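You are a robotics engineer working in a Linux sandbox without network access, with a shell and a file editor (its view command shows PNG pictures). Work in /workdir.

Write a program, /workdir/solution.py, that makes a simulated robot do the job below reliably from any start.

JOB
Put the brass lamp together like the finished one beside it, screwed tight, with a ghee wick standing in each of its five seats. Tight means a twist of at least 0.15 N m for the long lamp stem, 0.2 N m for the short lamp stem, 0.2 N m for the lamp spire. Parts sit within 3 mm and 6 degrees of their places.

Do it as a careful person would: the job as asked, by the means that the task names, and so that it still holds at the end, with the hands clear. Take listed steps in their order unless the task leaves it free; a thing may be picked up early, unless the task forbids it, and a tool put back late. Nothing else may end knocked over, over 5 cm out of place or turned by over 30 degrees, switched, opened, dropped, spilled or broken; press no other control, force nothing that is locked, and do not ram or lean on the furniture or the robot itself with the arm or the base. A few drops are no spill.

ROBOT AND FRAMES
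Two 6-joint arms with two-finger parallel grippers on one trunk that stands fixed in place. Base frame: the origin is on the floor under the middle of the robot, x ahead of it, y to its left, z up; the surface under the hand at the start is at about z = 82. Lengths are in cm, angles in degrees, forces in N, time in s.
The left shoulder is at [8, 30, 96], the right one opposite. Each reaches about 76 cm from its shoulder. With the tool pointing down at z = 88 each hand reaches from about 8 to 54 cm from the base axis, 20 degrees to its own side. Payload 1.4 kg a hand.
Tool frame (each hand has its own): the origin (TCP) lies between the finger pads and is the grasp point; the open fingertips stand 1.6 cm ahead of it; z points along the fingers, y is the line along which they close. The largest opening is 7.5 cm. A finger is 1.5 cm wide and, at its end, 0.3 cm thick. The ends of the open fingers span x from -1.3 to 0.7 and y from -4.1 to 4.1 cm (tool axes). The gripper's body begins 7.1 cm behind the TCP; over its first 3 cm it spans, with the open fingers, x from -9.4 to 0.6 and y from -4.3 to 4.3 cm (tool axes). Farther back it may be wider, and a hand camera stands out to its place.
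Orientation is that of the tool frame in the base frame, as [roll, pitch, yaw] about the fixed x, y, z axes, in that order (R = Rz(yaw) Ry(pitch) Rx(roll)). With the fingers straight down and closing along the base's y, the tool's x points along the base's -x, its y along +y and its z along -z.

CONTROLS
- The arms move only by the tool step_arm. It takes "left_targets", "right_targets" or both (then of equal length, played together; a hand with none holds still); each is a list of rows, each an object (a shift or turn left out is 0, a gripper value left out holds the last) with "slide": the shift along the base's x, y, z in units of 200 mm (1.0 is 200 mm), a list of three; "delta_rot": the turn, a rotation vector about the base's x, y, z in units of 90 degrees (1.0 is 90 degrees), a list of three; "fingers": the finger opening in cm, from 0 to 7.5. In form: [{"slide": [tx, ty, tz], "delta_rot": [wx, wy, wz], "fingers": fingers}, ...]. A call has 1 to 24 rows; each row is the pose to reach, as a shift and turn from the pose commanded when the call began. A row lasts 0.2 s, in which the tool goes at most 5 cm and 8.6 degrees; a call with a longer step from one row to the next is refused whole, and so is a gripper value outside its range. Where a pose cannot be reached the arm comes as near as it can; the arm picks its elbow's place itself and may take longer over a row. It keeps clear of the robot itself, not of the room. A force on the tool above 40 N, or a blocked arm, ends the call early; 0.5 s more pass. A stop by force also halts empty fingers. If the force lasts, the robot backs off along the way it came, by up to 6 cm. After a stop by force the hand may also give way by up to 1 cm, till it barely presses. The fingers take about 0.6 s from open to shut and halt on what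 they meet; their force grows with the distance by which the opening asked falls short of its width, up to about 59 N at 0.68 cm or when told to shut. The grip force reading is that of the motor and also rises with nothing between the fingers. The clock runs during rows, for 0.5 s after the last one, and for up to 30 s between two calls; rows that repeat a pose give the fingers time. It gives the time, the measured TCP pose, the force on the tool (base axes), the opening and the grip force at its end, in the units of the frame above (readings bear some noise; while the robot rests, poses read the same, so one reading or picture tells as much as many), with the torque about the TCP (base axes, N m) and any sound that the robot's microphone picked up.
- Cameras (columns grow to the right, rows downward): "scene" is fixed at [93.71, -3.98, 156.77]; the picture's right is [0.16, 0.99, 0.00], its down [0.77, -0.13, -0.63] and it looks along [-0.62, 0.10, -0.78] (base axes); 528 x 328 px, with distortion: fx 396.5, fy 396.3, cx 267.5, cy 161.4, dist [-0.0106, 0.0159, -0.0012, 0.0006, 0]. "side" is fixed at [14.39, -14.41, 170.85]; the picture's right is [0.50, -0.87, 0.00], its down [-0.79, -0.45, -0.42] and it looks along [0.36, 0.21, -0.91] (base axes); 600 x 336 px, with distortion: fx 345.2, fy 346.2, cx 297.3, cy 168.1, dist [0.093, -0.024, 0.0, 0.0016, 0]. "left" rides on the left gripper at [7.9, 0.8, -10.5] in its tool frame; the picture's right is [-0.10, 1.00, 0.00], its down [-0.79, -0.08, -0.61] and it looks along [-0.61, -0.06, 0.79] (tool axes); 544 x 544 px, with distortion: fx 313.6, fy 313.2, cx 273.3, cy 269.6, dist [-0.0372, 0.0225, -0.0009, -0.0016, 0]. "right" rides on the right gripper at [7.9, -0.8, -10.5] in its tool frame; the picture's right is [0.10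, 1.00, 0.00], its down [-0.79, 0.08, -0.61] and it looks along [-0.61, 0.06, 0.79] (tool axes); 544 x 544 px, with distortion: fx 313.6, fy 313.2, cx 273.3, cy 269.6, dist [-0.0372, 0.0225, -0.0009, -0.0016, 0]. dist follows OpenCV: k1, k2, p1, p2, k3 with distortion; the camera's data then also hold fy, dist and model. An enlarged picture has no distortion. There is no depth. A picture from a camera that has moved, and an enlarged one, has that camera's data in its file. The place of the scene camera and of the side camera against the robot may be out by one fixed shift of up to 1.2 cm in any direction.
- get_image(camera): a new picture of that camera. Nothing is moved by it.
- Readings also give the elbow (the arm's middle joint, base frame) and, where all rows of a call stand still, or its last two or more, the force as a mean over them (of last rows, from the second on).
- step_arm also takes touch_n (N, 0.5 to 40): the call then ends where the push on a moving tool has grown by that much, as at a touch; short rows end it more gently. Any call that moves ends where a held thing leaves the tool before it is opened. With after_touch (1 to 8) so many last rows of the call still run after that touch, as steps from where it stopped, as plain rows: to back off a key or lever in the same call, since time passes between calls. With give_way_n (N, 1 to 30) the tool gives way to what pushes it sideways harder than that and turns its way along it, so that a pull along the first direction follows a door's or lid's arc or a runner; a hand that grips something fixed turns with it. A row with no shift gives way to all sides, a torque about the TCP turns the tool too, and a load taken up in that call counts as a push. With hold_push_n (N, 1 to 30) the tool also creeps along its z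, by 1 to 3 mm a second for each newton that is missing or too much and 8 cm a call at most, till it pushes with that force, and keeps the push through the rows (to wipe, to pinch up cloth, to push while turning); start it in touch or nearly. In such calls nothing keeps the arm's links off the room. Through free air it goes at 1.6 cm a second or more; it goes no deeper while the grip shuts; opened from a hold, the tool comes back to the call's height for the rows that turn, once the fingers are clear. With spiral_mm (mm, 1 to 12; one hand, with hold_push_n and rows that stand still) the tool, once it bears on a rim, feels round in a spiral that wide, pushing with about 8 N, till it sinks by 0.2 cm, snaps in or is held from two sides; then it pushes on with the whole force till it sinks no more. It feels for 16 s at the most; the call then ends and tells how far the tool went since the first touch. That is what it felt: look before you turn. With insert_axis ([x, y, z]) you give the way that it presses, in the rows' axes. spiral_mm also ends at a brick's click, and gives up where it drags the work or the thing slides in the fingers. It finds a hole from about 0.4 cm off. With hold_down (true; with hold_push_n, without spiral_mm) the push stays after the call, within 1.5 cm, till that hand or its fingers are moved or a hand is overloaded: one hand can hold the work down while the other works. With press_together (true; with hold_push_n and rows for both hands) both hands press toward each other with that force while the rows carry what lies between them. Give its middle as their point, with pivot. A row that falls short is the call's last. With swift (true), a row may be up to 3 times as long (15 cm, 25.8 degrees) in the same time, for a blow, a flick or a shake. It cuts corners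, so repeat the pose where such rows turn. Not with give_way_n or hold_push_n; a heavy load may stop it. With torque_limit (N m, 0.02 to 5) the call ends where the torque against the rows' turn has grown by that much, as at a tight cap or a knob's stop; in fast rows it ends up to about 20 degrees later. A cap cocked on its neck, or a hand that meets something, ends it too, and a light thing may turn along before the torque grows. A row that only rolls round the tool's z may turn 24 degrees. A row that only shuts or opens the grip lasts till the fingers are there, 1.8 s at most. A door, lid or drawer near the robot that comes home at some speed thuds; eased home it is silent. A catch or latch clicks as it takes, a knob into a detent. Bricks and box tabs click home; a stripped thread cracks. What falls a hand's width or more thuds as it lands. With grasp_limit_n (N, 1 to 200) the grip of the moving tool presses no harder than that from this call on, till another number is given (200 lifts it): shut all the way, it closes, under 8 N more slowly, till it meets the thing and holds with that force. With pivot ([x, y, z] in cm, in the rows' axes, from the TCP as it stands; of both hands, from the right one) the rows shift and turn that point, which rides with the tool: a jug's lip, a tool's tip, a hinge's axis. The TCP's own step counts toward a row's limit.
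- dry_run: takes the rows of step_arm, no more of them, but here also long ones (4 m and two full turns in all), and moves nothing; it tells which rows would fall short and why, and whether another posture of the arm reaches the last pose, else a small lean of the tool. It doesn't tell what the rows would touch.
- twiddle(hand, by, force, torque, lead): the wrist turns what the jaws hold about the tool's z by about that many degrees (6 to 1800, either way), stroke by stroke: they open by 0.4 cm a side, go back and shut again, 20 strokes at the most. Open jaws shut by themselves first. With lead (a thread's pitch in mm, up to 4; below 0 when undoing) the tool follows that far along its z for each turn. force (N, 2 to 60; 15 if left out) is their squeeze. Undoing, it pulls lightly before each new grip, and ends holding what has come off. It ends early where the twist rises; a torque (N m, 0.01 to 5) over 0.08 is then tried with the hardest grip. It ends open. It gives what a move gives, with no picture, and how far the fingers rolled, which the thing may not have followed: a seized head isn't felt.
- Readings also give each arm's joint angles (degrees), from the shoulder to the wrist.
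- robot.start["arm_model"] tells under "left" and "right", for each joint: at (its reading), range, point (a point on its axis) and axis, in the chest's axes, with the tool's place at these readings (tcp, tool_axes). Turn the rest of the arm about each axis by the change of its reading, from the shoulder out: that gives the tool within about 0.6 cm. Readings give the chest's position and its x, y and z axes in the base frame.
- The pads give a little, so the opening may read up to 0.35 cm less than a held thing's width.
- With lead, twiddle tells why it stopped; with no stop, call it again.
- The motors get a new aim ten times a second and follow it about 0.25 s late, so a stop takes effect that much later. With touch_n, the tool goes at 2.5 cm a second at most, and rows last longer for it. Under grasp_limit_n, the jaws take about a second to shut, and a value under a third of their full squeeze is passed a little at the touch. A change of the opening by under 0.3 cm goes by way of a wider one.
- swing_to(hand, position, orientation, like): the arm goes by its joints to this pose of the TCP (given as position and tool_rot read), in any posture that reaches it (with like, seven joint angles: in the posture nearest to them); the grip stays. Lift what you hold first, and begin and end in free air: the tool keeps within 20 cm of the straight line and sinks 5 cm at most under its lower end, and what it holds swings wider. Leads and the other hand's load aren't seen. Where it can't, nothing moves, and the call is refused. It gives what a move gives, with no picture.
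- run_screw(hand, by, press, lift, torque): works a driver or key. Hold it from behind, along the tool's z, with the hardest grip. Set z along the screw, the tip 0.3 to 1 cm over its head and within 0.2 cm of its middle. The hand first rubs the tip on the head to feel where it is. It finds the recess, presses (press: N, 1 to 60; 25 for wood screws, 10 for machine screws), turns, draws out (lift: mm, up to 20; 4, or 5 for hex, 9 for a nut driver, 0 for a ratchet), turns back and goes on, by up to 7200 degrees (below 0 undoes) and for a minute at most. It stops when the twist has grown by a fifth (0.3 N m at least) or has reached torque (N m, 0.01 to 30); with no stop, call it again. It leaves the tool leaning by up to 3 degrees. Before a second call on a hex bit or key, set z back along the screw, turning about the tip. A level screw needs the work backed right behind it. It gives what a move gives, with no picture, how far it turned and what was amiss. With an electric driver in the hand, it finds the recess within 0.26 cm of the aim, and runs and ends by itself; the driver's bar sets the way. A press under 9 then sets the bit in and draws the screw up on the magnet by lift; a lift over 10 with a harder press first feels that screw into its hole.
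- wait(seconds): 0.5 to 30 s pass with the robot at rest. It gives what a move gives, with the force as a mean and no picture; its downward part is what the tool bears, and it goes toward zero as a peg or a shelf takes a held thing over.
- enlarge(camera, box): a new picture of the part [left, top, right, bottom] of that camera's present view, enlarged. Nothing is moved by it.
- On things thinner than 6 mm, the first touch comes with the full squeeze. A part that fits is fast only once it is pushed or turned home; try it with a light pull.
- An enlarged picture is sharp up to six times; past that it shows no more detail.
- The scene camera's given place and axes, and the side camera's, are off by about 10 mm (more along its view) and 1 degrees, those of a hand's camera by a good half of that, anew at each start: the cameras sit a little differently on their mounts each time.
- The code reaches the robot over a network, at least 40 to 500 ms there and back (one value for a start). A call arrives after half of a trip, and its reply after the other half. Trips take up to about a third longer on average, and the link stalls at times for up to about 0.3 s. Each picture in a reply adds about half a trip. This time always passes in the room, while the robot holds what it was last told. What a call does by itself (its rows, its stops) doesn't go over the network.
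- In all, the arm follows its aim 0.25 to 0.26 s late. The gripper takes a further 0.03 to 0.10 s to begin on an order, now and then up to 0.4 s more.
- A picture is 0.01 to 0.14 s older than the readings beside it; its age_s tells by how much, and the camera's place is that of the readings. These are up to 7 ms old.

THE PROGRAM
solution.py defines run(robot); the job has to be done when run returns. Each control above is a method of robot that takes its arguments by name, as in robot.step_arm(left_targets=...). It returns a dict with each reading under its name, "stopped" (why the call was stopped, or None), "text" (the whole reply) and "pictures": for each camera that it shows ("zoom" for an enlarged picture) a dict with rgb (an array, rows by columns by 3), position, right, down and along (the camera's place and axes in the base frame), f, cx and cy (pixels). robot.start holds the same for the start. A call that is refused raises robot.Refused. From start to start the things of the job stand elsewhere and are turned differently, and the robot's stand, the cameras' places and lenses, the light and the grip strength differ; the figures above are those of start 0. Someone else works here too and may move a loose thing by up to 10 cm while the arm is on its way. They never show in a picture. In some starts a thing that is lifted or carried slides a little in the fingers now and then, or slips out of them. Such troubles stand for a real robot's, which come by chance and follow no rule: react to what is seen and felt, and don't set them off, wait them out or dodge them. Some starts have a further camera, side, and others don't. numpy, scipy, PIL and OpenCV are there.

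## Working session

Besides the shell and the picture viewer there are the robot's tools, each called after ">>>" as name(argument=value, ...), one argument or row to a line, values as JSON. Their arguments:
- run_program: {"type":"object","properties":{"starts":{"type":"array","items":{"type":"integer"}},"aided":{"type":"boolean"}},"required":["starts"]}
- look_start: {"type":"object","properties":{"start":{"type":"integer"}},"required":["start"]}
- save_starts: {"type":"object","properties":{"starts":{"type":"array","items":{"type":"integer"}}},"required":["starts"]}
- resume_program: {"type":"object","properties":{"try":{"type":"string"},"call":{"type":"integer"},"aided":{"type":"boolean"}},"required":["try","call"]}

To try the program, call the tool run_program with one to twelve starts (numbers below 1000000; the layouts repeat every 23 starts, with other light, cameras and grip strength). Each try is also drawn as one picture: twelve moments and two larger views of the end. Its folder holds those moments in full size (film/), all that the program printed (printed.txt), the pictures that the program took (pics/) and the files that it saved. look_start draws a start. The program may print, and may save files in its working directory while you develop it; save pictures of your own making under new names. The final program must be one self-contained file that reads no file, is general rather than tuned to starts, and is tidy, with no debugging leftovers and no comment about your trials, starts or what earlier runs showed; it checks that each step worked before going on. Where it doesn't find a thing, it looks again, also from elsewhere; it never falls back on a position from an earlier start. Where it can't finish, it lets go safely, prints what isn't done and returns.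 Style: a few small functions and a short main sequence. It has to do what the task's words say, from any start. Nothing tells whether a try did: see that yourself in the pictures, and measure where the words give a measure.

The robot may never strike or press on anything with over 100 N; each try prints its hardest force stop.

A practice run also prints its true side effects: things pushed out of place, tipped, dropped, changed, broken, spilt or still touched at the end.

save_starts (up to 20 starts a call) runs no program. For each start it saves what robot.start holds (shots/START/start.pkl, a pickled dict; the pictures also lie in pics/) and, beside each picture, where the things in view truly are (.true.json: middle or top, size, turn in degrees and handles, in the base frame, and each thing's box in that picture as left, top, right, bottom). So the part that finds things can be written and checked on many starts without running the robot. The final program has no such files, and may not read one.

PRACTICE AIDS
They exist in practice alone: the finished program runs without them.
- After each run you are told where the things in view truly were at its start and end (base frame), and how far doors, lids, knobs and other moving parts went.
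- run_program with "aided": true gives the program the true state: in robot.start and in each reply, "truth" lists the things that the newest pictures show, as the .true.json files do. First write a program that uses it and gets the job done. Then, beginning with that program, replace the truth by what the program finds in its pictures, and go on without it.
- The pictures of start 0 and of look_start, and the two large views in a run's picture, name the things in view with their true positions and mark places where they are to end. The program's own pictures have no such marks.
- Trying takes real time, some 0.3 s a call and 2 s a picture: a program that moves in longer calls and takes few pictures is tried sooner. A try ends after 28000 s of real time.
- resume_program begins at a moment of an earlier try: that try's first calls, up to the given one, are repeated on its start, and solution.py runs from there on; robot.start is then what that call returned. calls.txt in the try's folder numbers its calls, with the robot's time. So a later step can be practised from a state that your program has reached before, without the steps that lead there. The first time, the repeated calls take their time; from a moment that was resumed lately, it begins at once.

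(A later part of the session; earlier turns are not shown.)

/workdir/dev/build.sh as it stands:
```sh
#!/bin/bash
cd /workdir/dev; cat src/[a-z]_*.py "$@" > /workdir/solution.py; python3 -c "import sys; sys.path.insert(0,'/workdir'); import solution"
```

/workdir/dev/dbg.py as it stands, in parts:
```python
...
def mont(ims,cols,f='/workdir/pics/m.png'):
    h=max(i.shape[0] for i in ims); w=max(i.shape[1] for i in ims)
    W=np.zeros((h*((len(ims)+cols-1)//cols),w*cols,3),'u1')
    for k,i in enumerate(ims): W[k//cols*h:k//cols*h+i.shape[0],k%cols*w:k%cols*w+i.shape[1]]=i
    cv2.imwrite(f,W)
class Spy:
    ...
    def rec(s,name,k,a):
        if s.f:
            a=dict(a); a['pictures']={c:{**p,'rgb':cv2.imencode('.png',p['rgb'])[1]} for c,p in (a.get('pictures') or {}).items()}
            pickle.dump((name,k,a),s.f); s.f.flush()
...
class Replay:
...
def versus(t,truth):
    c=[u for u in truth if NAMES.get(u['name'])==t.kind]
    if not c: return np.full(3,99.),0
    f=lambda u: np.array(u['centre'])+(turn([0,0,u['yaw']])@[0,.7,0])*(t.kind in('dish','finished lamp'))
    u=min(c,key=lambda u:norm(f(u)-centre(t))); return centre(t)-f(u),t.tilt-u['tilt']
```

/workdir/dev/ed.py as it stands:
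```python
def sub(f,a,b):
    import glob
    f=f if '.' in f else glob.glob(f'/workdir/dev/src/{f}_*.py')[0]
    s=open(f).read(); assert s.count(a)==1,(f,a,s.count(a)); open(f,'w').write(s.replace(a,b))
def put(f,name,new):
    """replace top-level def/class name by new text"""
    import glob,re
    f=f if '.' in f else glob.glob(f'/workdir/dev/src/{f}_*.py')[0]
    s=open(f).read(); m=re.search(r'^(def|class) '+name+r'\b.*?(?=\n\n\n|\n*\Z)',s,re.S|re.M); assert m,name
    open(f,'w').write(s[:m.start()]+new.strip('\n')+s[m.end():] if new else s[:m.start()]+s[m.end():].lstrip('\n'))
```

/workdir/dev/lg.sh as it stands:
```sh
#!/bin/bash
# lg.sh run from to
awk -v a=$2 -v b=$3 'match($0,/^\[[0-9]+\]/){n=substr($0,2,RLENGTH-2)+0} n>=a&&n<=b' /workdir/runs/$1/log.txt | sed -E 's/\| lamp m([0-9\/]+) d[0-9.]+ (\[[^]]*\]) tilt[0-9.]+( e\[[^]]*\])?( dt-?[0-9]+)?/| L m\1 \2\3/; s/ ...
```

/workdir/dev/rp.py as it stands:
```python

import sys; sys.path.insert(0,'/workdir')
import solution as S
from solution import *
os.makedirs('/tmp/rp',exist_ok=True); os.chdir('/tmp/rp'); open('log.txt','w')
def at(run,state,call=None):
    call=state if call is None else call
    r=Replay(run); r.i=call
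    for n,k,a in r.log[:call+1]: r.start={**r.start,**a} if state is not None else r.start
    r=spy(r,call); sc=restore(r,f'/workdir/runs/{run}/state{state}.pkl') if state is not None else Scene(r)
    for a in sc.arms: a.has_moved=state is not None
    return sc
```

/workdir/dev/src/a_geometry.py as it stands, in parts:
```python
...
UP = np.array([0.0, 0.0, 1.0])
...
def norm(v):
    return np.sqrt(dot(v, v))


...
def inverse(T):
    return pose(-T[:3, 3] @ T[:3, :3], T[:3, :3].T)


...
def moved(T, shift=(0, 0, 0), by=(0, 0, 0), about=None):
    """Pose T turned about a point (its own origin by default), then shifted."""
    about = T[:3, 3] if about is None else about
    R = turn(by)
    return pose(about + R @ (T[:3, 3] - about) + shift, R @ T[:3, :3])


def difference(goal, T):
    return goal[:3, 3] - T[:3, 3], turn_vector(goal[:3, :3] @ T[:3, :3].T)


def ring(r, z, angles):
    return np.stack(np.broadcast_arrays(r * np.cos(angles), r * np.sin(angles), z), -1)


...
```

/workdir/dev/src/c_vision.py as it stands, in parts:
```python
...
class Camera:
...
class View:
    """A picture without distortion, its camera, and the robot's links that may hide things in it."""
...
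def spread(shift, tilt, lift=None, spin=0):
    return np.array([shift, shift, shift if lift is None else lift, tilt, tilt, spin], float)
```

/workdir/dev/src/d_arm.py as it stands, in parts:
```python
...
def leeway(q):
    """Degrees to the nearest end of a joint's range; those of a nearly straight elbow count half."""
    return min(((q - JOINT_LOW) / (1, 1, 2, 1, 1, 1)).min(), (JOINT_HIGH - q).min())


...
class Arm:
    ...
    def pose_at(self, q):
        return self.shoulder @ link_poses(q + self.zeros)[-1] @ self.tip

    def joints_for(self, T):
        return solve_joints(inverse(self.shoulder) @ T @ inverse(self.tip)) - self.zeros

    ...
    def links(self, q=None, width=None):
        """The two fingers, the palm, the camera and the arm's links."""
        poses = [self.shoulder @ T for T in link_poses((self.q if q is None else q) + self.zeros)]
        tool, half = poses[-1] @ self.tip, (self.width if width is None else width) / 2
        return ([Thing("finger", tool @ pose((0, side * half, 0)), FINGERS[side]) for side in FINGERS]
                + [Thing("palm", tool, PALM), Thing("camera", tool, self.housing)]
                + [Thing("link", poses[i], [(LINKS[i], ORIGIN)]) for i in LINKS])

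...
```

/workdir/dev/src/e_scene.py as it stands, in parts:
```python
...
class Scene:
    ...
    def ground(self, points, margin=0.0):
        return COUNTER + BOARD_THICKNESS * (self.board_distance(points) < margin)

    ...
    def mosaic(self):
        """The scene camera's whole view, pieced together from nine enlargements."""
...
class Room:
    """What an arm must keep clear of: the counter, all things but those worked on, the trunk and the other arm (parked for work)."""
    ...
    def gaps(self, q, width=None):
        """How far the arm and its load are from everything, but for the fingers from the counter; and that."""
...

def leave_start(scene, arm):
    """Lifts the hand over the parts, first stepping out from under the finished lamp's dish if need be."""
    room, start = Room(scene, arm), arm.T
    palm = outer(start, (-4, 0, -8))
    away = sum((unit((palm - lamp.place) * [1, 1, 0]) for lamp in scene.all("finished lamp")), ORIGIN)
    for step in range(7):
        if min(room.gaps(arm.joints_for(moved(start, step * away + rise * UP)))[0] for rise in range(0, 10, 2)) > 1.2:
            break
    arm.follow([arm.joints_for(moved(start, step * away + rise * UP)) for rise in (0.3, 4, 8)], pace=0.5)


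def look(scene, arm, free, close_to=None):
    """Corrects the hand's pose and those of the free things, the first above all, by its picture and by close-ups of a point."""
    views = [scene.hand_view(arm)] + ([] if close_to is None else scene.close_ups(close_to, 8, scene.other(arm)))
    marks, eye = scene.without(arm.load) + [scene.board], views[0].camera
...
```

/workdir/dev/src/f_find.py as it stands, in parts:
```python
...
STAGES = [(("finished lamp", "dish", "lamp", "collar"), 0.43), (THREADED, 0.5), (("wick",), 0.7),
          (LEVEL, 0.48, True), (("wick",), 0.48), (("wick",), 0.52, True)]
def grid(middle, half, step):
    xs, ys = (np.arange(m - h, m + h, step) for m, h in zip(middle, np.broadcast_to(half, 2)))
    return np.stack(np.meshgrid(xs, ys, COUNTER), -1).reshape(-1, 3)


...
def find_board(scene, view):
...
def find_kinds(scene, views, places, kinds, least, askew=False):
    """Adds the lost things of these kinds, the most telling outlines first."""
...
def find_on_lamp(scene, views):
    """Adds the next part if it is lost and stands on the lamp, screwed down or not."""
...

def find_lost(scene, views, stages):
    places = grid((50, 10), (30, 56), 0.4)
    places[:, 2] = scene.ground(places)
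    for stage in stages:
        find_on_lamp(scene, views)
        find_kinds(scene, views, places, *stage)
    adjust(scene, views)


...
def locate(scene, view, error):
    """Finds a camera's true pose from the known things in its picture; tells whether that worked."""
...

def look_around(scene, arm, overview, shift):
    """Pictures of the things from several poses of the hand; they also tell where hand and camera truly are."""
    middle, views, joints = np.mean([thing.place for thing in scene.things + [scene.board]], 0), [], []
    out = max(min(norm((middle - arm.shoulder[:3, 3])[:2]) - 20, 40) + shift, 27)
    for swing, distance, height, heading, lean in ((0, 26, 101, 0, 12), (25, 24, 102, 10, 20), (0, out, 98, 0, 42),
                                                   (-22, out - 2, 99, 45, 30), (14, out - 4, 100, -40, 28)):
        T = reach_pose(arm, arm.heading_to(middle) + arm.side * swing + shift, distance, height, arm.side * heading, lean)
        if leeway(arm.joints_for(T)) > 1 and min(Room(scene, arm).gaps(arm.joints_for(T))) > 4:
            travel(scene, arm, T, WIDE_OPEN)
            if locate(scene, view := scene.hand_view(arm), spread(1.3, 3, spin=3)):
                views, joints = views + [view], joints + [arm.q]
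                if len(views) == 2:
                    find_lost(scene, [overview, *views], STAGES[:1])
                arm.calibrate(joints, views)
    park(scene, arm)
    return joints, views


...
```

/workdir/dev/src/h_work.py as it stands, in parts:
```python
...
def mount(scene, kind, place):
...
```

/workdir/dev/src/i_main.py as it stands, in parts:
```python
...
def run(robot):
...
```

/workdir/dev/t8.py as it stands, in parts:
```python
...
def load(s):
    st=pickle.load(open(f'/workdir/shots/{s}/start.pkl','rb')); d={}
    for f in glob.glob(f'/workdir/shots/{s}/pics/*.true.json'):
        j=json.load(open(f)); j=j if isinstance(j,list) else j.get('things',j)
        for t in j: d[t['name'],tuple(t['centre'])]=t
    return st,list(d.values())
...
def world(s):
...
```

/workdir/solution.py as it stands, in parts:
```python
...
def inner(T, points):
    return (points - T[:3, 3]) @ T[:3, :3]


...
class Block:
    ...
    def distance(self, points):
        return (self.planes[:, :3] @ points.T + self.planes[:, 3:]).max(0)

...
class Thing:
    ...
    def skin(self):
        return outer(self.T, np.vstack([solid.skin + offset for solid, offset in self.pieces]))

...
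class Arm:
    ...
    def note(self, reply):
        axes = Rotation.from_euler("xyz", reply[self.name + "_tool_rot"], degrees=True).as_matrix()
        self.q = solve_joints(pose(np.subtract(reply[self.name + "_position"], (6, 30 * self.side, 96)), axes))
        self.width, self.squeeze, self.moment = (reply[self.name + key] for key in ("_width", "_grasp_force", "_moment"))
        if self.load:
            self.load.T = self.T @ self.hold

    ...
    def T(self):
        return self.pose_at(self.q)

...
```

```bash
cd /workdir/dev && ./build.sh dbg.py dbg2.py && cat > t32.py <<'E'
from rp import *
r=Replay('023_start51'); p=r.start['pictures']
mont([p[c]['rgb'][...,::-1] for c in ('scene','left','right')],3)
sc=at('023_start51',None,0)
ov=sc.mosaic(); find_board(sc,ov); find_lost(sc,[ov],[s for s in STAGES if len(s)==2]); print(sc.lost,[(t.kind,t.place) for t in sc.things])
print([(t['name'],t['centre']) for t in r.start['truth']], r.start['left_position'])
E
python3 t32.py
```

```text
['finished lamp'] [('dish', array([53.66, -2.2 , 82.9 ])), ('lamp', array([53.46, 19.41, 82.  ])), ('collar', array([ 47.28, -15.44,  82.9 ])), ('long stem', array([38.36, -5.36, 82.9 ])), ('short stem', array([33.51, 23.28, 82.  ])), ('spire', array([41.68, 25.08, 82.  ])), ('wick', array([31.06,  8.7 , 82.  ])), ('wick', array([38.75,  8.82, 82.  ])), ('wick', array([ 38.15, -12.47,  82.9 ])), ('wick', array([ 40.66, -18.82,  82.9 ])), ('wick', array([30.34, -4.32, 82.  ]))]
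[('lamp foot', [53.6, 20.7, 84.2]), ('lamp collar', [47.5, -14.0, 83.6]), ('oil dish', [53.1, -0.8, 84.2]), ('ghee wick', [31.4, 10.0, 83.6]), ('ghee wick', [39.0, 10.1, 83.6]), ('ghee wick', [30.7, -3.0, 83.6]), ('ghee wick', [38.5, -11.1, 84.5]), ('ghee wick', [41.0, -17.4, 84.5]), ('long lamp stem', [38.6, -4.0, 87.7]), ('short lamp stem', [33.7, 24.6, 86.3]), ('lamp spire', [41.9, 26.4, 85.5]), ('finished brass lamp', [50.8, 40.0, 95.1]), ('left burner knob', [71.6, 37.0, 87.3]), ('onion', [48.0, -53.0, 85.9]), ('lamp board', [46.5, -6.0, 82.4]), ('lighter button', [76.7, 21.8, 91.6])] [50.01, 29.94, 87.22]
```

View /workdir/pics/m.png

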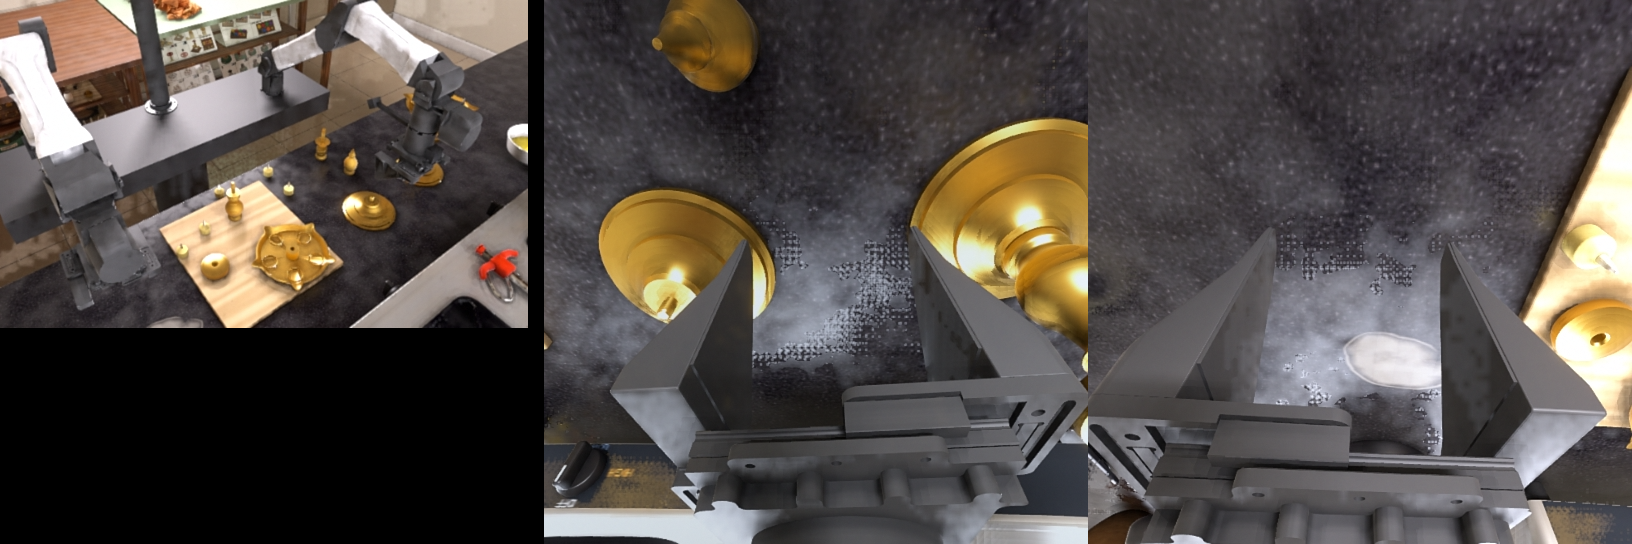

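```bash
cd /workdir/dev && python3 - <<'E'
from ed import *
put('e','leave_start','''def leave_start(scene, arm):
    """Lifts the hand over the parts by the freest way, which may begin with a step from under the finished lamp's dish."""
    room, start = Room(scene, arm), arm.T

    def way(step):
        shifts = [*np.linspace(0, step, 2 + int(norm(step)))[1:], *(step + rise * UP for rise in (1.5, 3, 4.5, 6, 8))]
        return [arm.joints_for(moved(start, shift)) for shift in shifts]

    def risk(step):
        return sum(np.exp(-2 * room.gaps(q)[0]) + (leeway(q) < 0) for q in way(step)) + 0.005 * norm(step)

    steps = [step for r in (2, 4, 6) for rise in (0.3, 3) for step in ring(r, rise, np.radians(range(0, 360, 30)))]
    arm.follow(way(min([0.3 * UP, *steps], key=risk)), pace=0.5)
''')
sub('f','''def look_around(''','''def look_under(scene, arm):
    """Looks with the hand's camera for what the arm hides from the scene camera at the start."""
    view = View(scene.lenses[arm.name], Camera(arm.T @ arm.mount.T), scene.links(arm.name))
    locate(scene, view, spread(1.3, 3, spin=3))
    find_kinds(scene, [view], resting_places(scene), *STAGES[0])
    arm.tip = inverse(arm.T) @ view.camera.T @ inverse(arm.mount.T)


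def look_around(''')
sub('f','''    places = grid((50, 10), (30, 56), 0.4)
    places[:, 2] = scene.ground(places)
    for stage in stages:
        find_on_lamp(scene, views)
        find_kinds(scene, views, places, *stage)
''','''    for stage in stages:
        find_on_lamp(scene, views)
        find_kinds(scene, views, resting_places(scene), *stage)
''')
sub('f','''def find_lost(''','''def resting_places(scene):
    places = grid((50, 10), (30, 56), 0.4)
    places[:, 2] = scene.ground(places)
    return places


def find_lost(''')
sub('f','''            leave_start(scene, arm)
''','''            look_under(scene, arm)
            leave_start(scene, arm)
''')
E
./build.sh dbg.py dbg2.py; cat > t32.py <<'E'
from rp import *
from multiprocessing import Pool
import glob
def short_rec(f,n=12):
    out=[]; f=open(f,'rb')
    for _ in range(n):
        nm,k,a=pickle.load(f)
        for p in a['pictures'].values(): p['rgb']=cv2.imdecode(p['rgb'],1)
        out.append((nm,k,a))
    return out
S.load_rec=short_rec
def one(run):
    sc=at(run,None,0)
    ov=sc.mosaic(); find_board(sc,ov); find_lost(sc,[ov],[s for s in STAGES if len(s)==2]); o=f'{run} L{int(run.split("start")[1])%23} lost {sc.lost}'
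    truth=sc.robot.start['truth']; off=np.median([versus(t,truth)[0] for t in sc.things if t.kind!='lamp'],0); o+=f' off{off}'
    for a in sc.arms:
        n=len(sc.things); T0=a.T; t0=time.time(); look_under(sc,a); d=difference(a.T,T0)
        o+=f'\n   {a.name[0]} tip{d[0]}{d[1].round()} new'+str([(t.kind,(versus(t,truth)[0]-off).round(1)) for t in sc.things[n:]])
        def follow(path,**k):
            nonlocal o
            R=Room(sc,a); o+=f' step{(a.pose_at(path[-1])-a.T)[:3,3].round(1)} gap0 {R.gaps(a.q)[0]:.1f} min {min(R.gaps(q)[0] for q in path):.1f} lee{min(map(leeway,path)):.0f}'
        a.follow=follow; leave_start(sc,a); o+=f' t{time.time()-t0:.0f}'
    return o
if __name__=='__main__':
    runs=[os.path.basename(r) for p in sys.argv[1:] for r in sorted(glob.glob(f'/workdir/runs/{p}*')) if os.path.exists(r+'/rec.pkl')]
    for o in Pool(2).imap(one,runs): print(o,flush=True)
E
OMP_NUM_THREADS=1 python3 t32.py 023_ 021_ 020_ '*start28'
```

```text
023_start49 L3 lost [] off[-1.13  0.96  0.  ]
   l tip[-0.39  0.34 -0.78][-0.  1. -3.] new[] step[-0.   4.   8.3] gap0 0.4 min 1.2 lee10 t2
   r tip[ 1.55 -0.55  3.33][-4.  1.  4.] new[] step[-0.  -0.   8.3] gap0 6.0 min 6.0 lee10 t1
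023_start51 L5 lost ['finished lamp'] off[-0.25 -1.34  0.01]
   l tip[-0.4  -1.3   0.83][-2.  4.  1.] new[('finished lamp', array([ 0.1,  0.6, -0. ]))] step[-3.  -5.2  8.3] gap0 0.1 min 0.1 lee2 t3
   r tip[-0.95 -1.24  1.43][-8.  1. -5.] new[] step[0.  0.  8.3] gap0 6.0 min 6.0 lee11 t1
023_start56 L10 lost [] off[-0.1  -1.45  0.01]
   l tip[-0.  0. -0.][ 0. -0.  0.] new[] step[-3.  -5.2  8.3] gap0 -0.3 min 0.3 lee13 t2
   r tip[-0.07 -1.36  0.44][-4. -6.  2.] new[] step[0.  0.  8.3] gap0 3.1 min 3.1 lee9 t1
023_start65 L19 lost [] off[2.43 2.42 0.01]
   l tip[3.37 2.35 0.21][1. 2. 1.] new[] step[0.  0.  8.3] gap0 3.3 min 3.4 lee10 t2
   r tip[-0.69 -0.05  0.93][-0.  3.  4.] new[] step[0.  0.  8.3] gap0 6.0 min 6.0 lee11 t1
023_start66 L20 lost ['finished lamp'] off[-1.54 -1.15  0.01]
   l tip[-1.81 -1.73 -0.16][-1. -2.  2.] new[] step[-0.   0.   8.3] gap0 4.9 min 5.0 lee15 t2
   r tip[-4.04 -2.9   0.56][ 3. -1. -7.] new[] step[-0.   0.   8.3] gap0 6.0 min 6.0 lee11 t1
023_start92 L0 lost ['finished lamp', 'short stem'] off[0.84 1.66 0.01]
   l tip[ 0.  0. -0.][ 0. -0.  0.] new[] step[0.  0.  8.3] gap0 6.0 min 6.0 lee11 t2
   r tip[0. 0. 0.][-0.  0.  0.] new[] step[0.  0.  8.3] gap0 6.0 min 6.0 lee10 t2
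023_start93 L1 lost ['finished lamp'] off[ 0.23 -0.58  0.01]
   l tip[ 0.19  0.31 -0.79][ 1. -5.  1.] new[] step[0.  0.  8.3] gap0 1.9 min 2.1 lee8 t2
   r tip[-1.19 -0.72  0.83][-3.  1.  3.] new[] step[0.  0.  8.3] gap0 6.0 min 6.0 lee11 t2
023_start94 L2 lost [] off[ 1.11 -0.32  0.01]
   l tip[ 0.  0. -0.][ 0.  0. -0.] new[] step[ 2.  -3.5  8.3] gap0 2.4 min 3.1 lee7 t2
   r tip[ 1.43 -0.43 -0.99][-3.  0.  0.] new[] step[0.  0.  8.3] gap0 5.4 min 5.4 lee11 t1
021_start100 L8 lost [] off[0.54 0.19 0.01]
   l tip[ 1.47  0.48 -0.73][-0. -1. -4.] new[] step[-0.  -6.   8.3] gap0 0.7 min 1.0 lee10 t2
   r tip[0.08 0.47 0.22][ 2.  0. -0.] new[] step[0.  0.  8.3] gap0 5.0 min 5.2 lee10 t1
021_start103 L11 lost ['finished lamp'] off[-1.03  0.59  0.01]
   l tip[-0.  0.  0.][-0. -0.  0.] new[] step[-0.   0.   8.3] gap0 4.9 min 5.2 lee16 t2
   r tip[-0.57  1.01  0.67][-3.  5. -1.] new[] step[0.  0.  8.3] gap0 4.3 min 4.3 lee11 t2
021_start106 L14 lost [] off[-0.22 -0.98  0.01]
   l tip[-0.29 -0.85  0.25][ 0. -3.  0.] new[] step[-1.7 -1.  11. ] gap0 1.3 min 1.8 lee5 t2
   r tip[-0.51 -0.98  1.06][ 3.  4. -2.] new[] step[-0.  -0.   8.3] gap0 6.0 min 6.0 lee11 t2
021_start107 L15 lost [] off[-1.93 -0.84  0.01]
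   l tip[ 0.  0. -0.][ 0.  0. -0.] new[] step[-3.  -5.2  8.3] gap0 0.5 min 0.9 lee13 t2
   r tip[-2.36 -0.35  0.37][-0. -2. -5.] new[] step[-0.   0.   8.3] gap0 3.9 min 4.1 lee10 t1
021_start110 L18 lost ['finished lamp'] off[ 0.7  -0.87  0.01]
   l tip[-0.57 -1.32 -0.68][-1.  2. -0.] new[] step[0.  0.  8.3] gap0 3.6 min 3.5 lee11 t2
   r tip[ 0.75 -1.    1.91][-4.  0. -3.] new[] step[0.  0.  8.3] gap0 4.1 min 4.2 lee10 t2
021_start92 L0 lost ['finished lamp', 'short stem'] off[0.84 1.66 0.01]
   l tip[ 0.  0. -0.][ 0. -0.  0.] new[] step[0.  0.  8.3] gap0 6.0 min 6.0 lee11 t2
   r tip[0. 0. 0.][-0.  0.  0.] new[] step[0.  0.  8.3] gap0 6.0 min 6.0 lee10 t2
021_start93 L1 lost ['finished lamp'] off[ 0.23 -0.58  0.01]
   l tip[ 0.21  0.36 -0.85][-0. -5.  2.] new[] step[-2.   0.   8.3] gap0 1.8 min 2.5 lee10 t2
   r tip[-1.23 -0.68  0.97][-4.  1.  2.] new[] step[0.  0.  8.3] gap0 6.0 min 6.0 lee11 t2
021_start94 L2 lost [] off[ 1.11 -0.32  0.01]
   l tip[ 0.23 -0.27  0.44][ 1. -3. -3.] new[] step[ 0.  -2.   8.3] gap0 2.6 min 2.6 lee10 t2
   r tip[ 1.43 -0.51 -1.06][-3.  0.  1.] new[] step[-0.  -0.   8.3] gap0 5.5 min 5.5 lee11 t2
020_start52 L6 lost [] off[0.79 0.47 0.01]
   l tip[0.68 0.42 0.77][ 2.  2. -0.] new[] step[-0.   0.   8.3] gap0 2.6 min 2.6 lee10 t2
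   r tip[ 0.69 -0.56  1.8 ][ 2.  2. -1.] new[] step[0.  0.  8.3] gap0 6.0 min 6.0 lee10 t2
020_start55 L9 lost [] off[0.41 0.9  0.01]
   l tip[ 0.53  0.43 -0.36][ 1. -3. -4.] new[] step[-0. -2. 11.] gap0 0.6 min 1.1 lee3 t2
   r tip[-1.08 -0.54  1.11][-4. -0. -1.] new[] step[0.  0.  8.3] gap0 6.0 min 6.0 lee10 t2
020_start63 L17 lost [] off[0.38 0.53 0.  ]
   l tip[ 0.68  0.49 -0.28][-1.  2. -7.] new[] step[-3.  -5.2 11. ] gap0 1.3 min 1.7 lee7 t2
   r tip[-0.09  0.69  0.67][-1.  0. -0.] new[] step[-2.  0. 11.] gap0 1.8 min 2.5 lee6 t2
020_start73 L4 lost ['finished lamp'] off[-0.55 -0.27  0.03]
   l tip[ 0.09 -0.48  0.38][ 1.  2. -3.] new[] step[0.  0.  8.3] gap0 4.7 min 4.9 lee11 t2
   r tip[-1.78 -1.05  2.63][-2.  2.  1.] new[] step[ 0.  -0.   8.3] gap0 6.0 min 6.0 lee10 t2
020_start81 L12 lost [] off[-0.16  0.92  0.01]
   l tip[-0.1   0.98  0.07][-1.  2.  0.] new[] step[-1.7 -1.  11. ] gap0 2.5 min 2.3 lee6 t2
   r tip[-0.26  0.37  0.9 ][ 2. -1.  3.] new[] step[0.  0.  8.3] gap0 4.7 min 4.9 lee10 t2
020_start82 L13 lost [] off[-1.26  0.16  0.01]
   l tip[-1.12  0.21  0.03][0. 0. 2.] new[] step[-0.   0.   8.3] gap0 3.8 min 4.1 lee10 t2
   r tip[-2.03  0.28  1.25][ 0. -1. -1.] new[] step[-0.   0.   8.3] gap0 6.0 min 6.0 lee10 t1
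020_start85 L16 lost ['finished lamp'] off[-0.39  1.08  0.01]
   l tip[-1.    1.03  0.39][ 1. -0.  4.] new[] step[0.  0.  8.3] gap0 1.9 min 1.9 lee10 t3
   r tip[-1.03  0.87  0.48][-1. -2.  1.] new[] step[0.  0.  8.3] gap0 6.0 min 6.0 lee10 t2
020_start91 L22 lost [] off[-0.05 -0.9   0.01]
   l tip[-0.55 -0.64 -0.21][2. 2. 1.] new[] step[-2.  -3.5 11. ] gap0 1.4 min 2.0 lee5 t2
   r tip[ 1.06 -0.69 -0.12][-2.  2.  4.] new[] step[0.  0.  8.3] gap0 5.4 min 5.5 lee11 t2multiprocessing.pool.RemoteTraceback: 
"""
Traceback (most recent call last):
  File "/workdir/dev/t32.py", line 13, in one
    sc=at(run,None,0)
  File "/workdir/dev/rp.py", line 8, in at
    r=Replay(run); r.i=call
  File "/workdir/solution.py", line 1737, in __init__
    def __init__(s,run): s.log=load_rec(f'/workdir/runs/{run}/rec.pkl'); s.start=s.log[0][2]; s.i=0
                               ~~~~~~~~^^^^^^^^^^^^^^^^^^^^^^^^^^^^^^^^
  File "/workdir/dev/t32.py", line 7, in short_rec
    nm,k,a=pickle.load(f)
           ~~~~~~~~~~~^^^
EOFError: Ran out of input
"""

The above exception was the direct cause of the following exception:

Traceback (most recent call last):
  File "/workdir/dev/t32.py", line 26, in <module>
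    for o in Pool(2).imap(one,runs): print(o,flush=True)
             ~~~~~~~~~~~~^^^^^^^^^^
EOFError: Ran out of input
```

```bash
cd /workdir/dev && python3 - <<'E'
from ed import *
sub('f','''    arm.tip = inverse(arm.T) @ view.camera.T @ inverse(arm.mount.T)
''','''    arm.tip = inverse(arm.T) @ moved(arm.T, (view.camera.T @ inverse(arm.mount.T) - arm.T)[:3, 3] * (1, 1, 0))
''')
E
./build.sh dbg.py; cat > t33.py <<'E'
import sys; sys.path.insert(0,'/workdir')
from solution import *
import t8
for s in (3,5,7,8,9,10,15):
    sc=t8.world(s)
    for a in sc.arms: a.note(sc.robot.start)
    a=sc.left
    def follow(path,**k):
        print(s,a.T[:3,3])
        for q in [a.q]+path:
            L=a.links(q); g,l,t=min((min(s.distance(inner(l.T,t.skin())).min() for s,_ in l.pieces),l.kind,t.kind) for l in L for t in sc.things)
            print('   ',(a.pose_at(q)-a.T)[:3,3].round(1),round(g,1),l,t,round(leeway(q)))
    a.follow=follow; leave_start(sc,a)
E
python3 t33.py
```

```text
3 [39.82 29.71 88.45]
    [0. 0. 0.] 0.7 finger short stem 28
    [-0.4  0.7  0.4] 1.5 finger short stem 28
    [-0.9  1.5  0.9] 2.3 finger short stem 27
    [-1.3  2.2  1.3] 3.1 finger short stem 27
    [-1.7  3.   1.7] 2.9 finger finished lamp 26
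    [-2.1  3.7  2.1] 2.5 finger finished lamp 26
    [-2.6  4.5  2.6] 2.1 finger finished lamp 25
    [-3.   5.2  3. ] 1.9 finger finished lamp 24
    [-3.   5.2  4.5] 2.8 finger finished lamp 21
    [-3.   5.2  6. ] 3.6 finger finished lamp 18
    [-3.   5.2  7.5] 4.5 finger finished lamp 15
    [-3.   5.2  9. ] 5.1 palm finished lamp 11
    [-3.   5.2 11. ] 6.3 palm finished lamp 6
5 [50.01 29.94 87.21]
    [0. 0. 0.] -0.6 palm finished lamp 13
    [-0.4 -0.7  0.4] -0.4 palm finished lamp 14
    [-0.9 -1.5  0.9] 0.3 palm finished lamp 15
    [-1.3 -2.2  1.3] 1.0 palm finished lamp 15
    [-1.7 -3.   1.7] 1.0 palm finished lamp 16
    [-2.1 -3.7  2.1] 0.8 palm finished lamp 15
    [-2.6 -4.5  2.6] 1.5 palm finished lamp 15
    [-3.  -5.2  3. ] 2.2 palm finished lamp 15
    [-3.  -5.2  4.5] 1.4 finger finished lamp 12
    [-3.  -5.2  6. ] 0.7 finger finished lamp 8
    [-3.  -5.2  7.5] 0.8 finger finished lamp 4
    [-3.  -5.2  9. ] 1.2 finger finished lamp 0
    [-3.  -5.2 11. ] 2.1 finger finished lamp -7
7 [39.78 29.98 88.37]
    [0. 0. 0.] -0.7 link finished lamp 29
    [-0.9  0.   0.4] 0.1 link finished lamp 29
    [-1.7  0.   0.9] 0.9 link finished lamp 28
    [-2.6  0.   1.3] 1.6 link finished lamp 28
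    [-3.4  0.   1.7] 1.7 finger finished lamp 28
    [-4.3  0.   2.1] 1.8 finger finished lamp 28
    [-5.1  0.   2.6] 2.0 finger finished lamp 27
    [-6.  0.  3.] 1.7 finger finished lamp 27
    [-6.   0.   4.5] 2.7 finger finished lamp 23
    [-6.  0.  6.] 3.6 finger finished lamp 20
    [-6.   0.   7.5] 3.7 finger finished lamp 17
    [-6.  0.  9.] 3.7 finger finished lamp 13
    [-6.  0. 11.] 5.5 finger finished lamp 9
8 [39.74 29.96 88.44]
    [0. 0. 0.] 0.4 palm finished lamp 28
    [ 0.  -0.9  0. ] 0.8 palm finished lamp 28
    [ 0.  -1.7  0.1] 1.3 palm finished lamp 28
    [ 0.  -2.6  0.1] 1.7 palm finished lamp 28
    [ 0.  -3.4  0.2] 2.5 palm finished lamp 28
    [ 0.  -4.3  0.2] 3.2 finger finished lamp 28
    [ 0.  -5.1  0.3] 3.2 finger finished lamp 27
    [-0.  -6.   0.3] 2.8 finger wick 27
    [-0.  -6.   1.8] 2.8 finger finished lamp 24
    [ 0.  -6.   3.3] 2.6 finger finished lamp 21
    [-0.  -6.   4.8] 2.9 finger finished lamp 18
    [-0.  -6.   6.3] 3.6 finger finished lamp 14
    [ 0.  -6.   8.3] 4.1 finger finished lamp 10
9 [39.65 30.05 88.9 ]
    [0. 0. 0.] 0.6 finger short stem 27
    [-0.3 -0.6  0.5] 1.1 finger short stem 27
    [-0.7 -1.2  1. ] 1.6 finger short stem 26
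    [-1.  -1.7  1.5] 1.8 finger finished lamp 25
    [-1.3 -2.3  2. ] 1.9 finger finished lamp 24
    [-1.7 -2.9  2.5] 1.8 finger finished lamp 24
    [-2.  -3.5  3. ] 2.0 finger short stem 23
    [-2.  -3.5  4.5] 2.3 finger short stem 19
    [-2.  -3.5  6. ] 2.9 finger short stem 16
    [-2.  -3.5  7.5] 3.7 finger finished lamp 13
    [-2.  -3.5  9. ] 4.5 finger finished lamp 9
    [-2.  -3.5 11. ] 4.9 finger finished lamp 5
10 [39.72 30.31 88.37]
    [0. 0. 0.] 0.3 link finished lamp 28
    [-0.4 -0.7  0. ] 0.4 palm finished lamp 29
    [-0.9 -1.5  0.1] 0.8 palm finished lamp 29
    [-1.3 -2.2  0.1] 1.3 link finished lamp 29
    [-1.7 -3.   0.2] 1.4 link finished lamp 30
    [-2.1 -3.7  0.2] 1.5 link finished lamp 30
    [-2.6 -4.5  0.3] 2.5 link finished lamp 30
    [-3.  -5.2  0.3] 3.1 finger finished lamp 30
    [-3.  -5.2  1.8] 1.8 finger finished lamp 27
    [-3.  -5.2  3.3] 1.3 finger finished lamp 24
    [-3.  -5.2  4.8] 1.8 finger finished lamp 21
    [-3.  -5.2  6.3] 2.7 finger finished lamp 17
    [-3.  -5.2  8.3] 3.6 palm finished lamp 13
15 [39.77 30.02 88.38]
    [0. 0. 0.] 0.9 palm finished lamp 28
    [-0.4 -0.7  0. ] 1.2 link finished lamp 29
    [-0.9 -1.5  0.1] 1.4 link finished lamp 29
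    [-1.3 -2.2  0.1] 1.7 palm finished lamp 29
    [-1.7 -3.   0.2] 2.4 palm finished lamp 30
    [-2.1 -3.7  0.2] 3.2 palm finished lamp 30
    [-2.6 -4.5  0.3] 3.4 finger finished lamp 30
    [-3.  -5.2  0.3] 3.8 finger finished lamp 30
    [-3.  -5.2  1.8] 2.8 finger finished lamp 27
    [-3.  -5.2  3.3] 2.8 finger finished lamp 24
    [-3.  -5.2  4.8] 2.8 finger finished lamp 20
    [-3.  -5.2  6.3] 3.3 finger finished lamp 17
    [-3.  -5.2  8.3] 3.7 finger finished lamp 13
```

```bash
cd /workdir/dev && python3 - <<'E'
from ed import *
sub('e','''        shifts = [*np.linspace(0, step, 2 + int(norm(step)))[1:], *(step + rise * UP for rise in (1.5, 3, 4.5, 6, 8))]
''','''        shifts = [*np.linspace(0, step, 2 + int(norm(step)))[1:], *np.linspace(step, (*step[:2], 9), 6)[1:]]
''')
sub('e','+ (leeway(q) < 0) for q','+ 9 * (leeway(q) < 0) for q')
sub('e','for r in (2, 4, 6) for rise in (0.3, 3)','for r in (2, 5, 8) for rise in (0.3, 3)')
E
./build.sh dbg.py; python3 t33.py | awk '/^[0-9]/{printf "\n%s: ",$1; next}{n=split($0,a,"]"); split(a[2],b," "); printf "%s ",b[1]; last=a[1]}'; echo; ./lg.sh 023_start49 0 2000 170 | grep -v " look \|STATE\|^     " | head -60
```

```text
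3: 0.7 1.5 2.3 3.1 2.7 2.1 1.9 2.8 3.5 4.2 4.9 5.4 
5: -0.6 -0.4 0.4 1.0 1.4 1.0 1.7 2.4 2.8 2.8 2.1 2.3 2.1 2.5 2.9 
7: -0.7 0.1 1.0 1.6 1.9 1.9 2.0 2.3 2.0 2.6 3.4 4.0 4.0 4.3 4.7 
8: 0.4 0.7 1.3 1.7 2.5 3.0 3.2 3.1 2.6 3.0 3.4 3.7 4.6 5.0 5.7 
9: 0.6 1.1 1.6 2.0 2.3 1.8 1.5 2.2 2.9 3.7 4.5 5.0 
10: 0.3 0.4 0.8 1.3 1.3 1.7 2.7 3.2 3.2 3.3 2.6 1.9 3.2 4.4 4.9 
15: 0.9 1.2 1.4 1.7 2.5 3.3 3.6 4.0 4.3 4.3 4.3 3.8 4.4 5.1 5.4 
[0] survey 
[39] -> survey 11 views lost [] done 0 
 finis m59 [54.78 51.12 82. ] tilt0 e[-0.6 0.99 0. ] dt0 
 dish m56 [57.3 7.37 82.9 ] tilt0 e[-1.01 0.88 -0. ] dt0 
 colla m82 [51.37 -8.14 82.9 ] tilt0 e[-1.13 0.86 0.05] dt0 
 lamp m62 [52.61 27.98 82. ] tilt0 e[-0.79 0.98 0. ] dt0 
 spire m81 [38.21 17.44 82. ] tilt0 e[-0.89 1.14 0. ] dt0 
 long m69 [69.12 -2.53 84.19] tilt97 e[-1.08 0.69 0.02] dt-0 
 wick m80 [ 44.93 -20.36 82. ] tilt0 e[-1.27 0.84 0.01] dt0 
 wick m94 [34.31 -3.6 83.57] tilt116 e[-1.21 1.05 0.06] dt-1 
 short m77 [39.53 25.13 83.34] tilt85 e[-0.92 1.05 -0.01] dt0 
 wick m85 [40.12 12.37 82.9 ] tilt0 e[-0.98 1.07 0.01] dt0 
 wick m62 [38.97 5.04 82.9 ] tilt0 e[-1.03 1.04 0.01] dt0 
 wick m55 [43.36 3.18 82.9 ] tilt0 e[-1.04 0.98 0.01] dt0
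[39] mount long stem
[39] roll long stem [([73.9, -6.3, 83.6], 44.0, 97, 80.4)]
[48] -> roll long stem [([72.4, -8.4, 83.6], -113.0, 97, 80.4)]
[48] TROUBLE the long stem could not be gripped where it was ['attempt', 'assemble', 'mount', 'bring']
[48] free_hand left
[48] free_hand right
[50] survey 
[83] -> survey 11 views lost [] done 0 
 finis m61 [54.77 51.19 82. ] tilt0 e[-0.62 1.05 -0. ] dt0 
 dish m63 [57.33 7.39 82.9 ] tilt0 e[-0.98 0.9 -0. ] dt0 
 colla m86 [51.42 -8.12 82.9 ] tilt0 e[-1.08 0.88 0.05] dt0 
 lamp m66 [52.62 28. 82. ] tilt0 e[-0.78 1. 0. ] dt0 
 spire m83 [38.21 17.41 82. ] tilt0 e[-0.89 1.11 0. ] dt0 
 wick m85 [ 44.93 -20.31 82. ] tilt0 e[-1.27 0.89 0.01] dt0 
 wick m96 [34.36 -3.6 83.57] tilt117 e[-1.16 1.04 0.05] dt-0 
 short m85 [39.55 25.11 83.32] tilt86 e[-0.9 1.03 -0.04] dt1 
 wick m86 [40.14 12.37 82.9 ] tilt0 e[-0.96 1.07 0.01] dt0 
 long m76 [67.19 -5.28 84.16] tilt97 e[-1.02 0.74 -0.01] dt-0 
 wick m64 [38.99 5.02 82.9 ] tilt0 e[-1.01 1.02 0.01] dt0 
 wick m61 [43.39 3.18 82.9 ] tilt0 e[-1.01 0.98 0.01] dt0
[83] mount long stem
[83] roll long stem [([72.4, -8.4, 83.6], -113.0, 97, 80.4)]
[92] -> roll long stem [([71.4, -10.7, 83.6], -115.0, 97, 80.4)]
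[92] TROUBLE the long stem could not be gripped where it was ['attempt', 'assemble', 'mount', 'bring']
[92] free_hand left
[92] free_hand right
[97] survey 
[130] -> survey 11 views lost [] done 0 
 finis m63 [54.77 51.2 82. ] tilt0 e[-0.62 1.07 -0. ] dt0 
 dish m58 [57.33 7.41 82.9 ] tilt0 e[-0.98 0.92 -0. ] dt0 
 colla m83 [51.41 -8.12 82.9 ] tilt0 e[-1.09 0.88 0.05] dt0 
 lamp m65 [52.62 28. 82. ] tilt0 e[-0.78 1. 0. ] dt0 
 spire m82 [38.21 17.42 82. ] tilt0 e[-0.89 1.12 0. ] dt0 
 wick m86 [ 44.97 -20.3 82. ] tilt0 e[-1.23 0.9 0.01] dt0 
 wick m96 [34.35 -3.58 83.57] tilt116 e[-1.17 1.06 0.06] dt-1 
 short m87 [39.54 25.12 83.33] tilt85 e[-0.9 1.03 -0.02] dt0 
 wick m84 [40.14 12.38 82.9 ] tilt0 e[-0.96 1.08 0.01] dt0 
 long m77 [65.85 -8.39 84.22] tilt97 e[-1. 0.73 0.04] dt-0 
 wick m64 [38.99 5.05 82.9 ] tilt0 e[-1.01 1.05 0.01] dt0 
 wick m60 [43.38 3.2 82.9 ] tilt0 e[-1.02 1. 0.01] dt0
[130] mount long stem
[130] roll long stem [([71.4, -10.7, 83.6], -115.0, 97, 80.4)]
[138] -> roll long stem [([71.2, -11.5, 83.6], -130.0, 97, 80.7)]
[138] TROUBLE the long stem could not be gripped where it was ['attempt', 'assemble', 'mount', 'bring']
[138] free_hand left
[138] free_hand right
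```

```bash
cd /workdir/dev && grep -v " look \|STATE\|^     \|free_hand\|stroke\|survey\|grip w\|pick_up\|put_down" ../runs/023_start49/log.txt | cut -c1-200 | tail -n +12; grep -v " look \|STATE\|^     \|free_hand\|stroke\|survey\|grip w\|pick_up\|put_down\|find_yaw\|fit_on" ../runs/023_start66/log.txt | cut -c1-200
```

```text
[138] TROUBLE the long stem could not be gripped where it was ['attempt', 'assemble', 'mount', 'bring']
[176] mount long stem
[176] carry_out collar right take[ 1.6  23.29 36.   36.  ] leave[ 1.6  28.48 36.   36.  ] to [43.48 -7.1  82.9 ] tilt0
[199] carry_out dish left take[  1.6  -24.74  36.    36.  ] leave[  1.6  -24.72  36.    36.  ] to [58.48  6.9  82.9 ] tilt0
[221] carry_out dish left take[  1.6  -24.72  36.    36.  ] leave[  1.6  -24.72  36.    36.  ] to [58.48  6.9  82.9 ] tilt0
[241] carry_out dish left take[  1.6  -24.77  36.    36.  ] leave[  1.6  -24.72  36.    36.  ] to [58.48  6.9  82.9 ] tilt0
[262] carry_out dish left take[  1.6  -24.74  36.    36.  ] leave[  1.6  -24.72  36.    36.  ] to [58.48  6.9  82.9 ] tilt0
[285] carry_out dish left take[  1.6  -24.77  36.    36.  ] leave[  1.6  -24.72  36.    36.  ] to [58.48  6.9  82.9 ] tilt0
[304] carry_out dish left take[  1.6  -24.81  36.    36.  ] leave[  1.6  -24.72  36.    36.  ] to [58.48  6.9  82.9 ] tilt0
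[324] roll long stem [([71.2, -11.5, 83.6], -130.0, 97, 80.7)]
[335]   -> roll long stem [([71.1, -11.5, 83.6], -129.0, 97, 80.7)]
[335] TROUBLE the long stem could not be gripped where it was ['attempt', 'assemble', 'mount', 'bring']
[373] mount long stem
[373] carry_out dish left take[  1.6  -24.81  36.    36.  ] leave[  1.6  -24.74  36.    36.  ] to [58.5   6.88 82.9 ] tilt0
[392] carry_out dish left take[  1.6  -24.83  36.    36.  ] leave[  1.6  -24.74  36.    36.  ] to [58.5   6.88 82.9 ] tilt0
[414] carry_out dish left take[  1.6  -24.81  36.    36.  ] leave[  1.6  -24.74  36.    36.  ] to [58.5   6.88 82.9 ] tilt0
[434] carry_out dish left take[  1.6  -24.73  36.    36.  ] leave[  1.6  -24.74  36.    36.  ] to [58.5   6.88 82.9 ] tilt0
[453] carry_out dish left take[  1.6  -24.83  36.    36.  ] leave[  1.6  -24.74  36.    36.  ] to [58.5   6.88 82.9 ] tilt0
[473] carry_out dish left take[  1.6  -24.86  36.    36.  ] leave[  1.6  -24.74  36.    36.  ] to [58.5   6.88 82.9 ] tilt0
[494] carry_out dish left take[  1.6  -24.81  36.    36.  ] leave[  1.6  -24.74  36.    36.  ] to [58.5   6.88 82.9 ] tilt0
[514] roll long stem [([71.1, -11.5, 83.6], -129.0, 97, 80.7)]
[524]   -> roll long stem [([71.0, -11.9, 83.6], 112.0, 97, 80.7)]
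[524] TROUBLE the long stem could not be gripped where it was ['attempt', 'assemble', 'mount', 'bring']
[559] mount long stem
[559] carry_out long stem right take[  0.08  14.86  44.   140.5 ] leave[  0.13 139.3    4.   100.5 ] to [ 45.23 -17.4   84.18] tilt97
[582] carry_out long stem right take[  0.58 131.36 -36.    53.22] leave[ 1.51 32.46 52.   52.  ] to [53.52 -7.07 82.9 ] tilt0
[614] carry_out long stem left take[  1.51 -20.29  44.    44.  ] leave[ 1.57 -3.92 44.   44.  ] to [52.64 28.01 85.8 ] tilt0
[627] fit_on [0.  0.  3.8] 0.60
[650] screw_tight 
[769] mount collar
[769] carry_out collar left take[  1.6  -45.07  36.    36.  ] leave[ 1.6  -3.25 36.   36.  ] to [54.72 28.44 92.22] tilt0
[779] fit_on [ 0.    0.   10.22] 2.68
[822] mount short stem
[822] carry_out short stem left take[  0.73  57.    24.   -61.42] leave[  0.82 117.81 -52.   -52.  ] to [42.52 25.93 82.  ] tilt0
[843] END t1743 cpu598 real2203
[39] mount long stem
[39] carry_out long stem left take[  1.6  -48.28  36.    36.  ] leave[ 1.6   0.19 36.   36.  ] to [51.44 28.82 85.8 ] tilt0
[72] screw_tight 
[178] mount collar
[178] carry_out collar left take[  1.17 -83.22  36.    36.  ] leave[ 1.6  -0.54 36.   36.  ] to [53.61 28.19 92.22] tilt0
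[230] TROUBLE the collar was not found ['attempt', 'assemble']
[263] TROUBLE the collar was not found ['attempt', 'assemble']
[296] TROUBLE the collar was not found ['attempt', 'assemble']
[329] TROUBLE the collar was not found ['attempt', 'assemble']
[362] TROUBLE the collar was not found ['attempt', 'assemble']
[362] END t797 cpu364 real1230
```

```bash
cd /workdir/dev && cat t23.py sv.py t24.py; sed -n '/\[178\] carry/,/\[230\] TROUBLE/p' ../runs/023_start66/log.txt | cut -c1-200; cat tc.py
```

```text
from rp import *
sc=at('021_start94',277,285)
ld=sc.left.load; sc.left.load=None; sc.things.remove(ld)
vs=S.survey(sc,-3)
print(sc.lost,len(vs))
for v in vs: v.fields={}
pickle.dump((state_of(sc),[(v.rgb,v.f,v.centre,v.camera.T,[(l.kind,l.T,[(s.skin,o) for s,o in l.pieces]) for l in v.links]) for v in vs]),open('/tmp/s94.pkl','wb'))
p=np.array([34.9,-3.5,83.8]); ims=[]
for v in vs:
    x,y=v.project(p); s=9*v.f/norm(p-v.eye)
    M=np.array([[150/s,0,150-x*150/s],[0,150/s,150-y*150/s]]); ims.append(cv2.warpAffine(draw(v,sc.things),M,(300,300)))
mont(ims,4)
from rp import *
def load_views(f,run):
    d,L=pickle.load(open(f,'rb')); pickle.dump(d,open('/tmp/st.pkl','wb'))
    class R: pass
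    r=R(); n,k,r.start=pickle.load(open(f'/workdir/runs/{run}/rec.pkl','rb'))
    sc=restore(r,'/tmp/st.pkl'); vs=[]
    for rgb,f,c,T,links in L: vs.append(View({'rgb':rgb,'f':f,'cx':c[0],'cy':c[1]},Camera(T),[Thing(k,T,[(Block(s),o) for s,o in p]) for k,T,p in links]))
    return sc,vs
def crops(vs,things,p,r=9):
    ims=[]
    for v in vs:
        x,y=v.project(p); s=r*v.f/norm(p-v.eye)
        M=np.array([[120/s,0,120-x*120/s],[0,120/s,120-y*120/s]]); ims.append(cv2.warpAffine(draw(v,things),M,(240,240)))
    mont(ims,4)
from sv import *
sc,vs=load_views('/tmp/s94.pkl','021_start94')
_p=S.proposals; L=[]
def pr(*a,**k):
    r=_p(*a,**k); L.extend((t,t.at(4.3).copy(),t.tilt,bearing(t.axis)) for t in r); return r
S.proposals=pr
t0=time.time(); find_lost(sc,vs,STAGES[3:4]); print(time.time()-t0,sc.lost)
for t,p,ti,b in L: print(p,'%.0f %.0f'%(ti,b),'->',t.at(4.3),'%.0f %.0f'%(t.tilt,bearing(t.axis)),'m%.2f'%match(vs,t,sc.things),overlaps(t,sc.without(t)))
[178] carry_out collar left take[  1.17 -83.22  36.    36.  ] leave[ 1.6  -0.54 36.   36.  ] to [53.61 28.19 92.22] tilt0
[180]  look l tip 0.41 0.5 | colla m99 d0.15 [46.19 -4.93 83.01] tilt0.0 e[-1.31 -0.93  0.16] dt0
[182]  look l tip 0.39 0.6 | colla m98 d0.10 [46.17 -4.84 83.05] tilt0.0 e[-1.33 -0.84  0.2 ] dt0
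[184]  look l tip 0.43 0.6 | colla m96 d0.05 [46.2  -4.84 83.  ] tilt0.0 e[-1.3  -0.84  0.15] dt0
[188]   -> grip w5.27 f59.1 at[-0.03 -0.08  1.09]
[189]   -> pick_up w5.27 short[-0.16 -1.05 -1.51  0.76  0.08 -0.05] sag[-0.   -0.73 -0.45 -0.66 -0.45 -0.01] [46.14 -4.65 84.66] e[-1.15 -0.75  0.21] dt-1
[189] STATE fit t389 cpu96 real510
[189] fit_on [ 0.    0.   10.22] 2.68
[191] TROUBLE the left arm did not get there: stopped in row 16 (left hand): the held thing left the tool; the commanded pose is now the measured one ['attempt', 'assemble', 'mount', 'bring', 'carry_o
[191] free_hand left
[197] free_hand right
[197] survey 
[230]   -> survey 11 views lost ['collar'] done 1 
     dish m56 [50.02  7.07 82.9 ] tilt0 e[-1.53 -0.97 -0.  ] dt0 
     lamp m70 [53.69 28.22 82.  ] tilt0 e[-1.81 -0.78  0.  ] dt0 
     short m87 [28.36 15.96 82.  ] tilt0 e[-1.74 -1.24  0.  ] dt0 
     spire m86 [37.13 33.26 82.  ] tilt0 e[-1.97 -1.04  0.  ] dt0 
     wick m92 [28.34  0.57 82.  ] tilt0 e[-1.46 -1.33  0.01] dt0 
     wick m87 [ 36.26 -13.66  82.  ] tilt0 e[-1.24 -1.16  0.01] dt0 
     wick m91 [34.34 21.77 82.  ] tilt0 e[-1.76 -1.13  0.01] dt0 
     wick m80 [35.12 14.58 82.9 ] tilt0 e[-1.68 -1.12  0.01] dt0 
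     finis m69 [47.12 54.86 82.  ] tilt0 e[-2.28 -0.81 -0.  ] dt0 
     wick m73 [33.98 -0.91 82.9 ] tilt0 e[-1.42 -1.21  0.01] dt0
[230] TROUBLE the collar was not found ['attempt', 'assemble']
# tc.py run a b kind [minz]: calls with truth
import sys,pickle
run,a,b=sys.argv[1],int(sys.argv[2]),int(sys.argv[3]); kinds=sys.argv[4].split(','); zmin=float(sys.argv[5]) if len(sys.argv)>5 else 0
f=open(f'/workdir/runs/{run}/rec.pkl','rb')
for i in range(b+1):
    try: n,k,r=pickle.load(f)
    except EOFError: break
    if i<a or n!='step_arm': continue
    h='left' if 'left_targets' in k else 'right'; rows=k[h+'_targets']
    print(i,h[0],len(rows),rows[0].get('fingers',''),'to',[round(20*x,1) for x in rows[-1]['slide']],r[h+'_position'],'w',r[h+'_width'],r[h+'_grasp_force'],'F',r[h+'_contact_force'],'M',r[h+'_moment'][2],*[f"{t['centre']}t{t['tilt']}" for t in r.get('truth') or [] if any(x in t['name'] for x in kinds) and t['centre'][2]>zmin],'STOP' if r['stopped'] else '')
```

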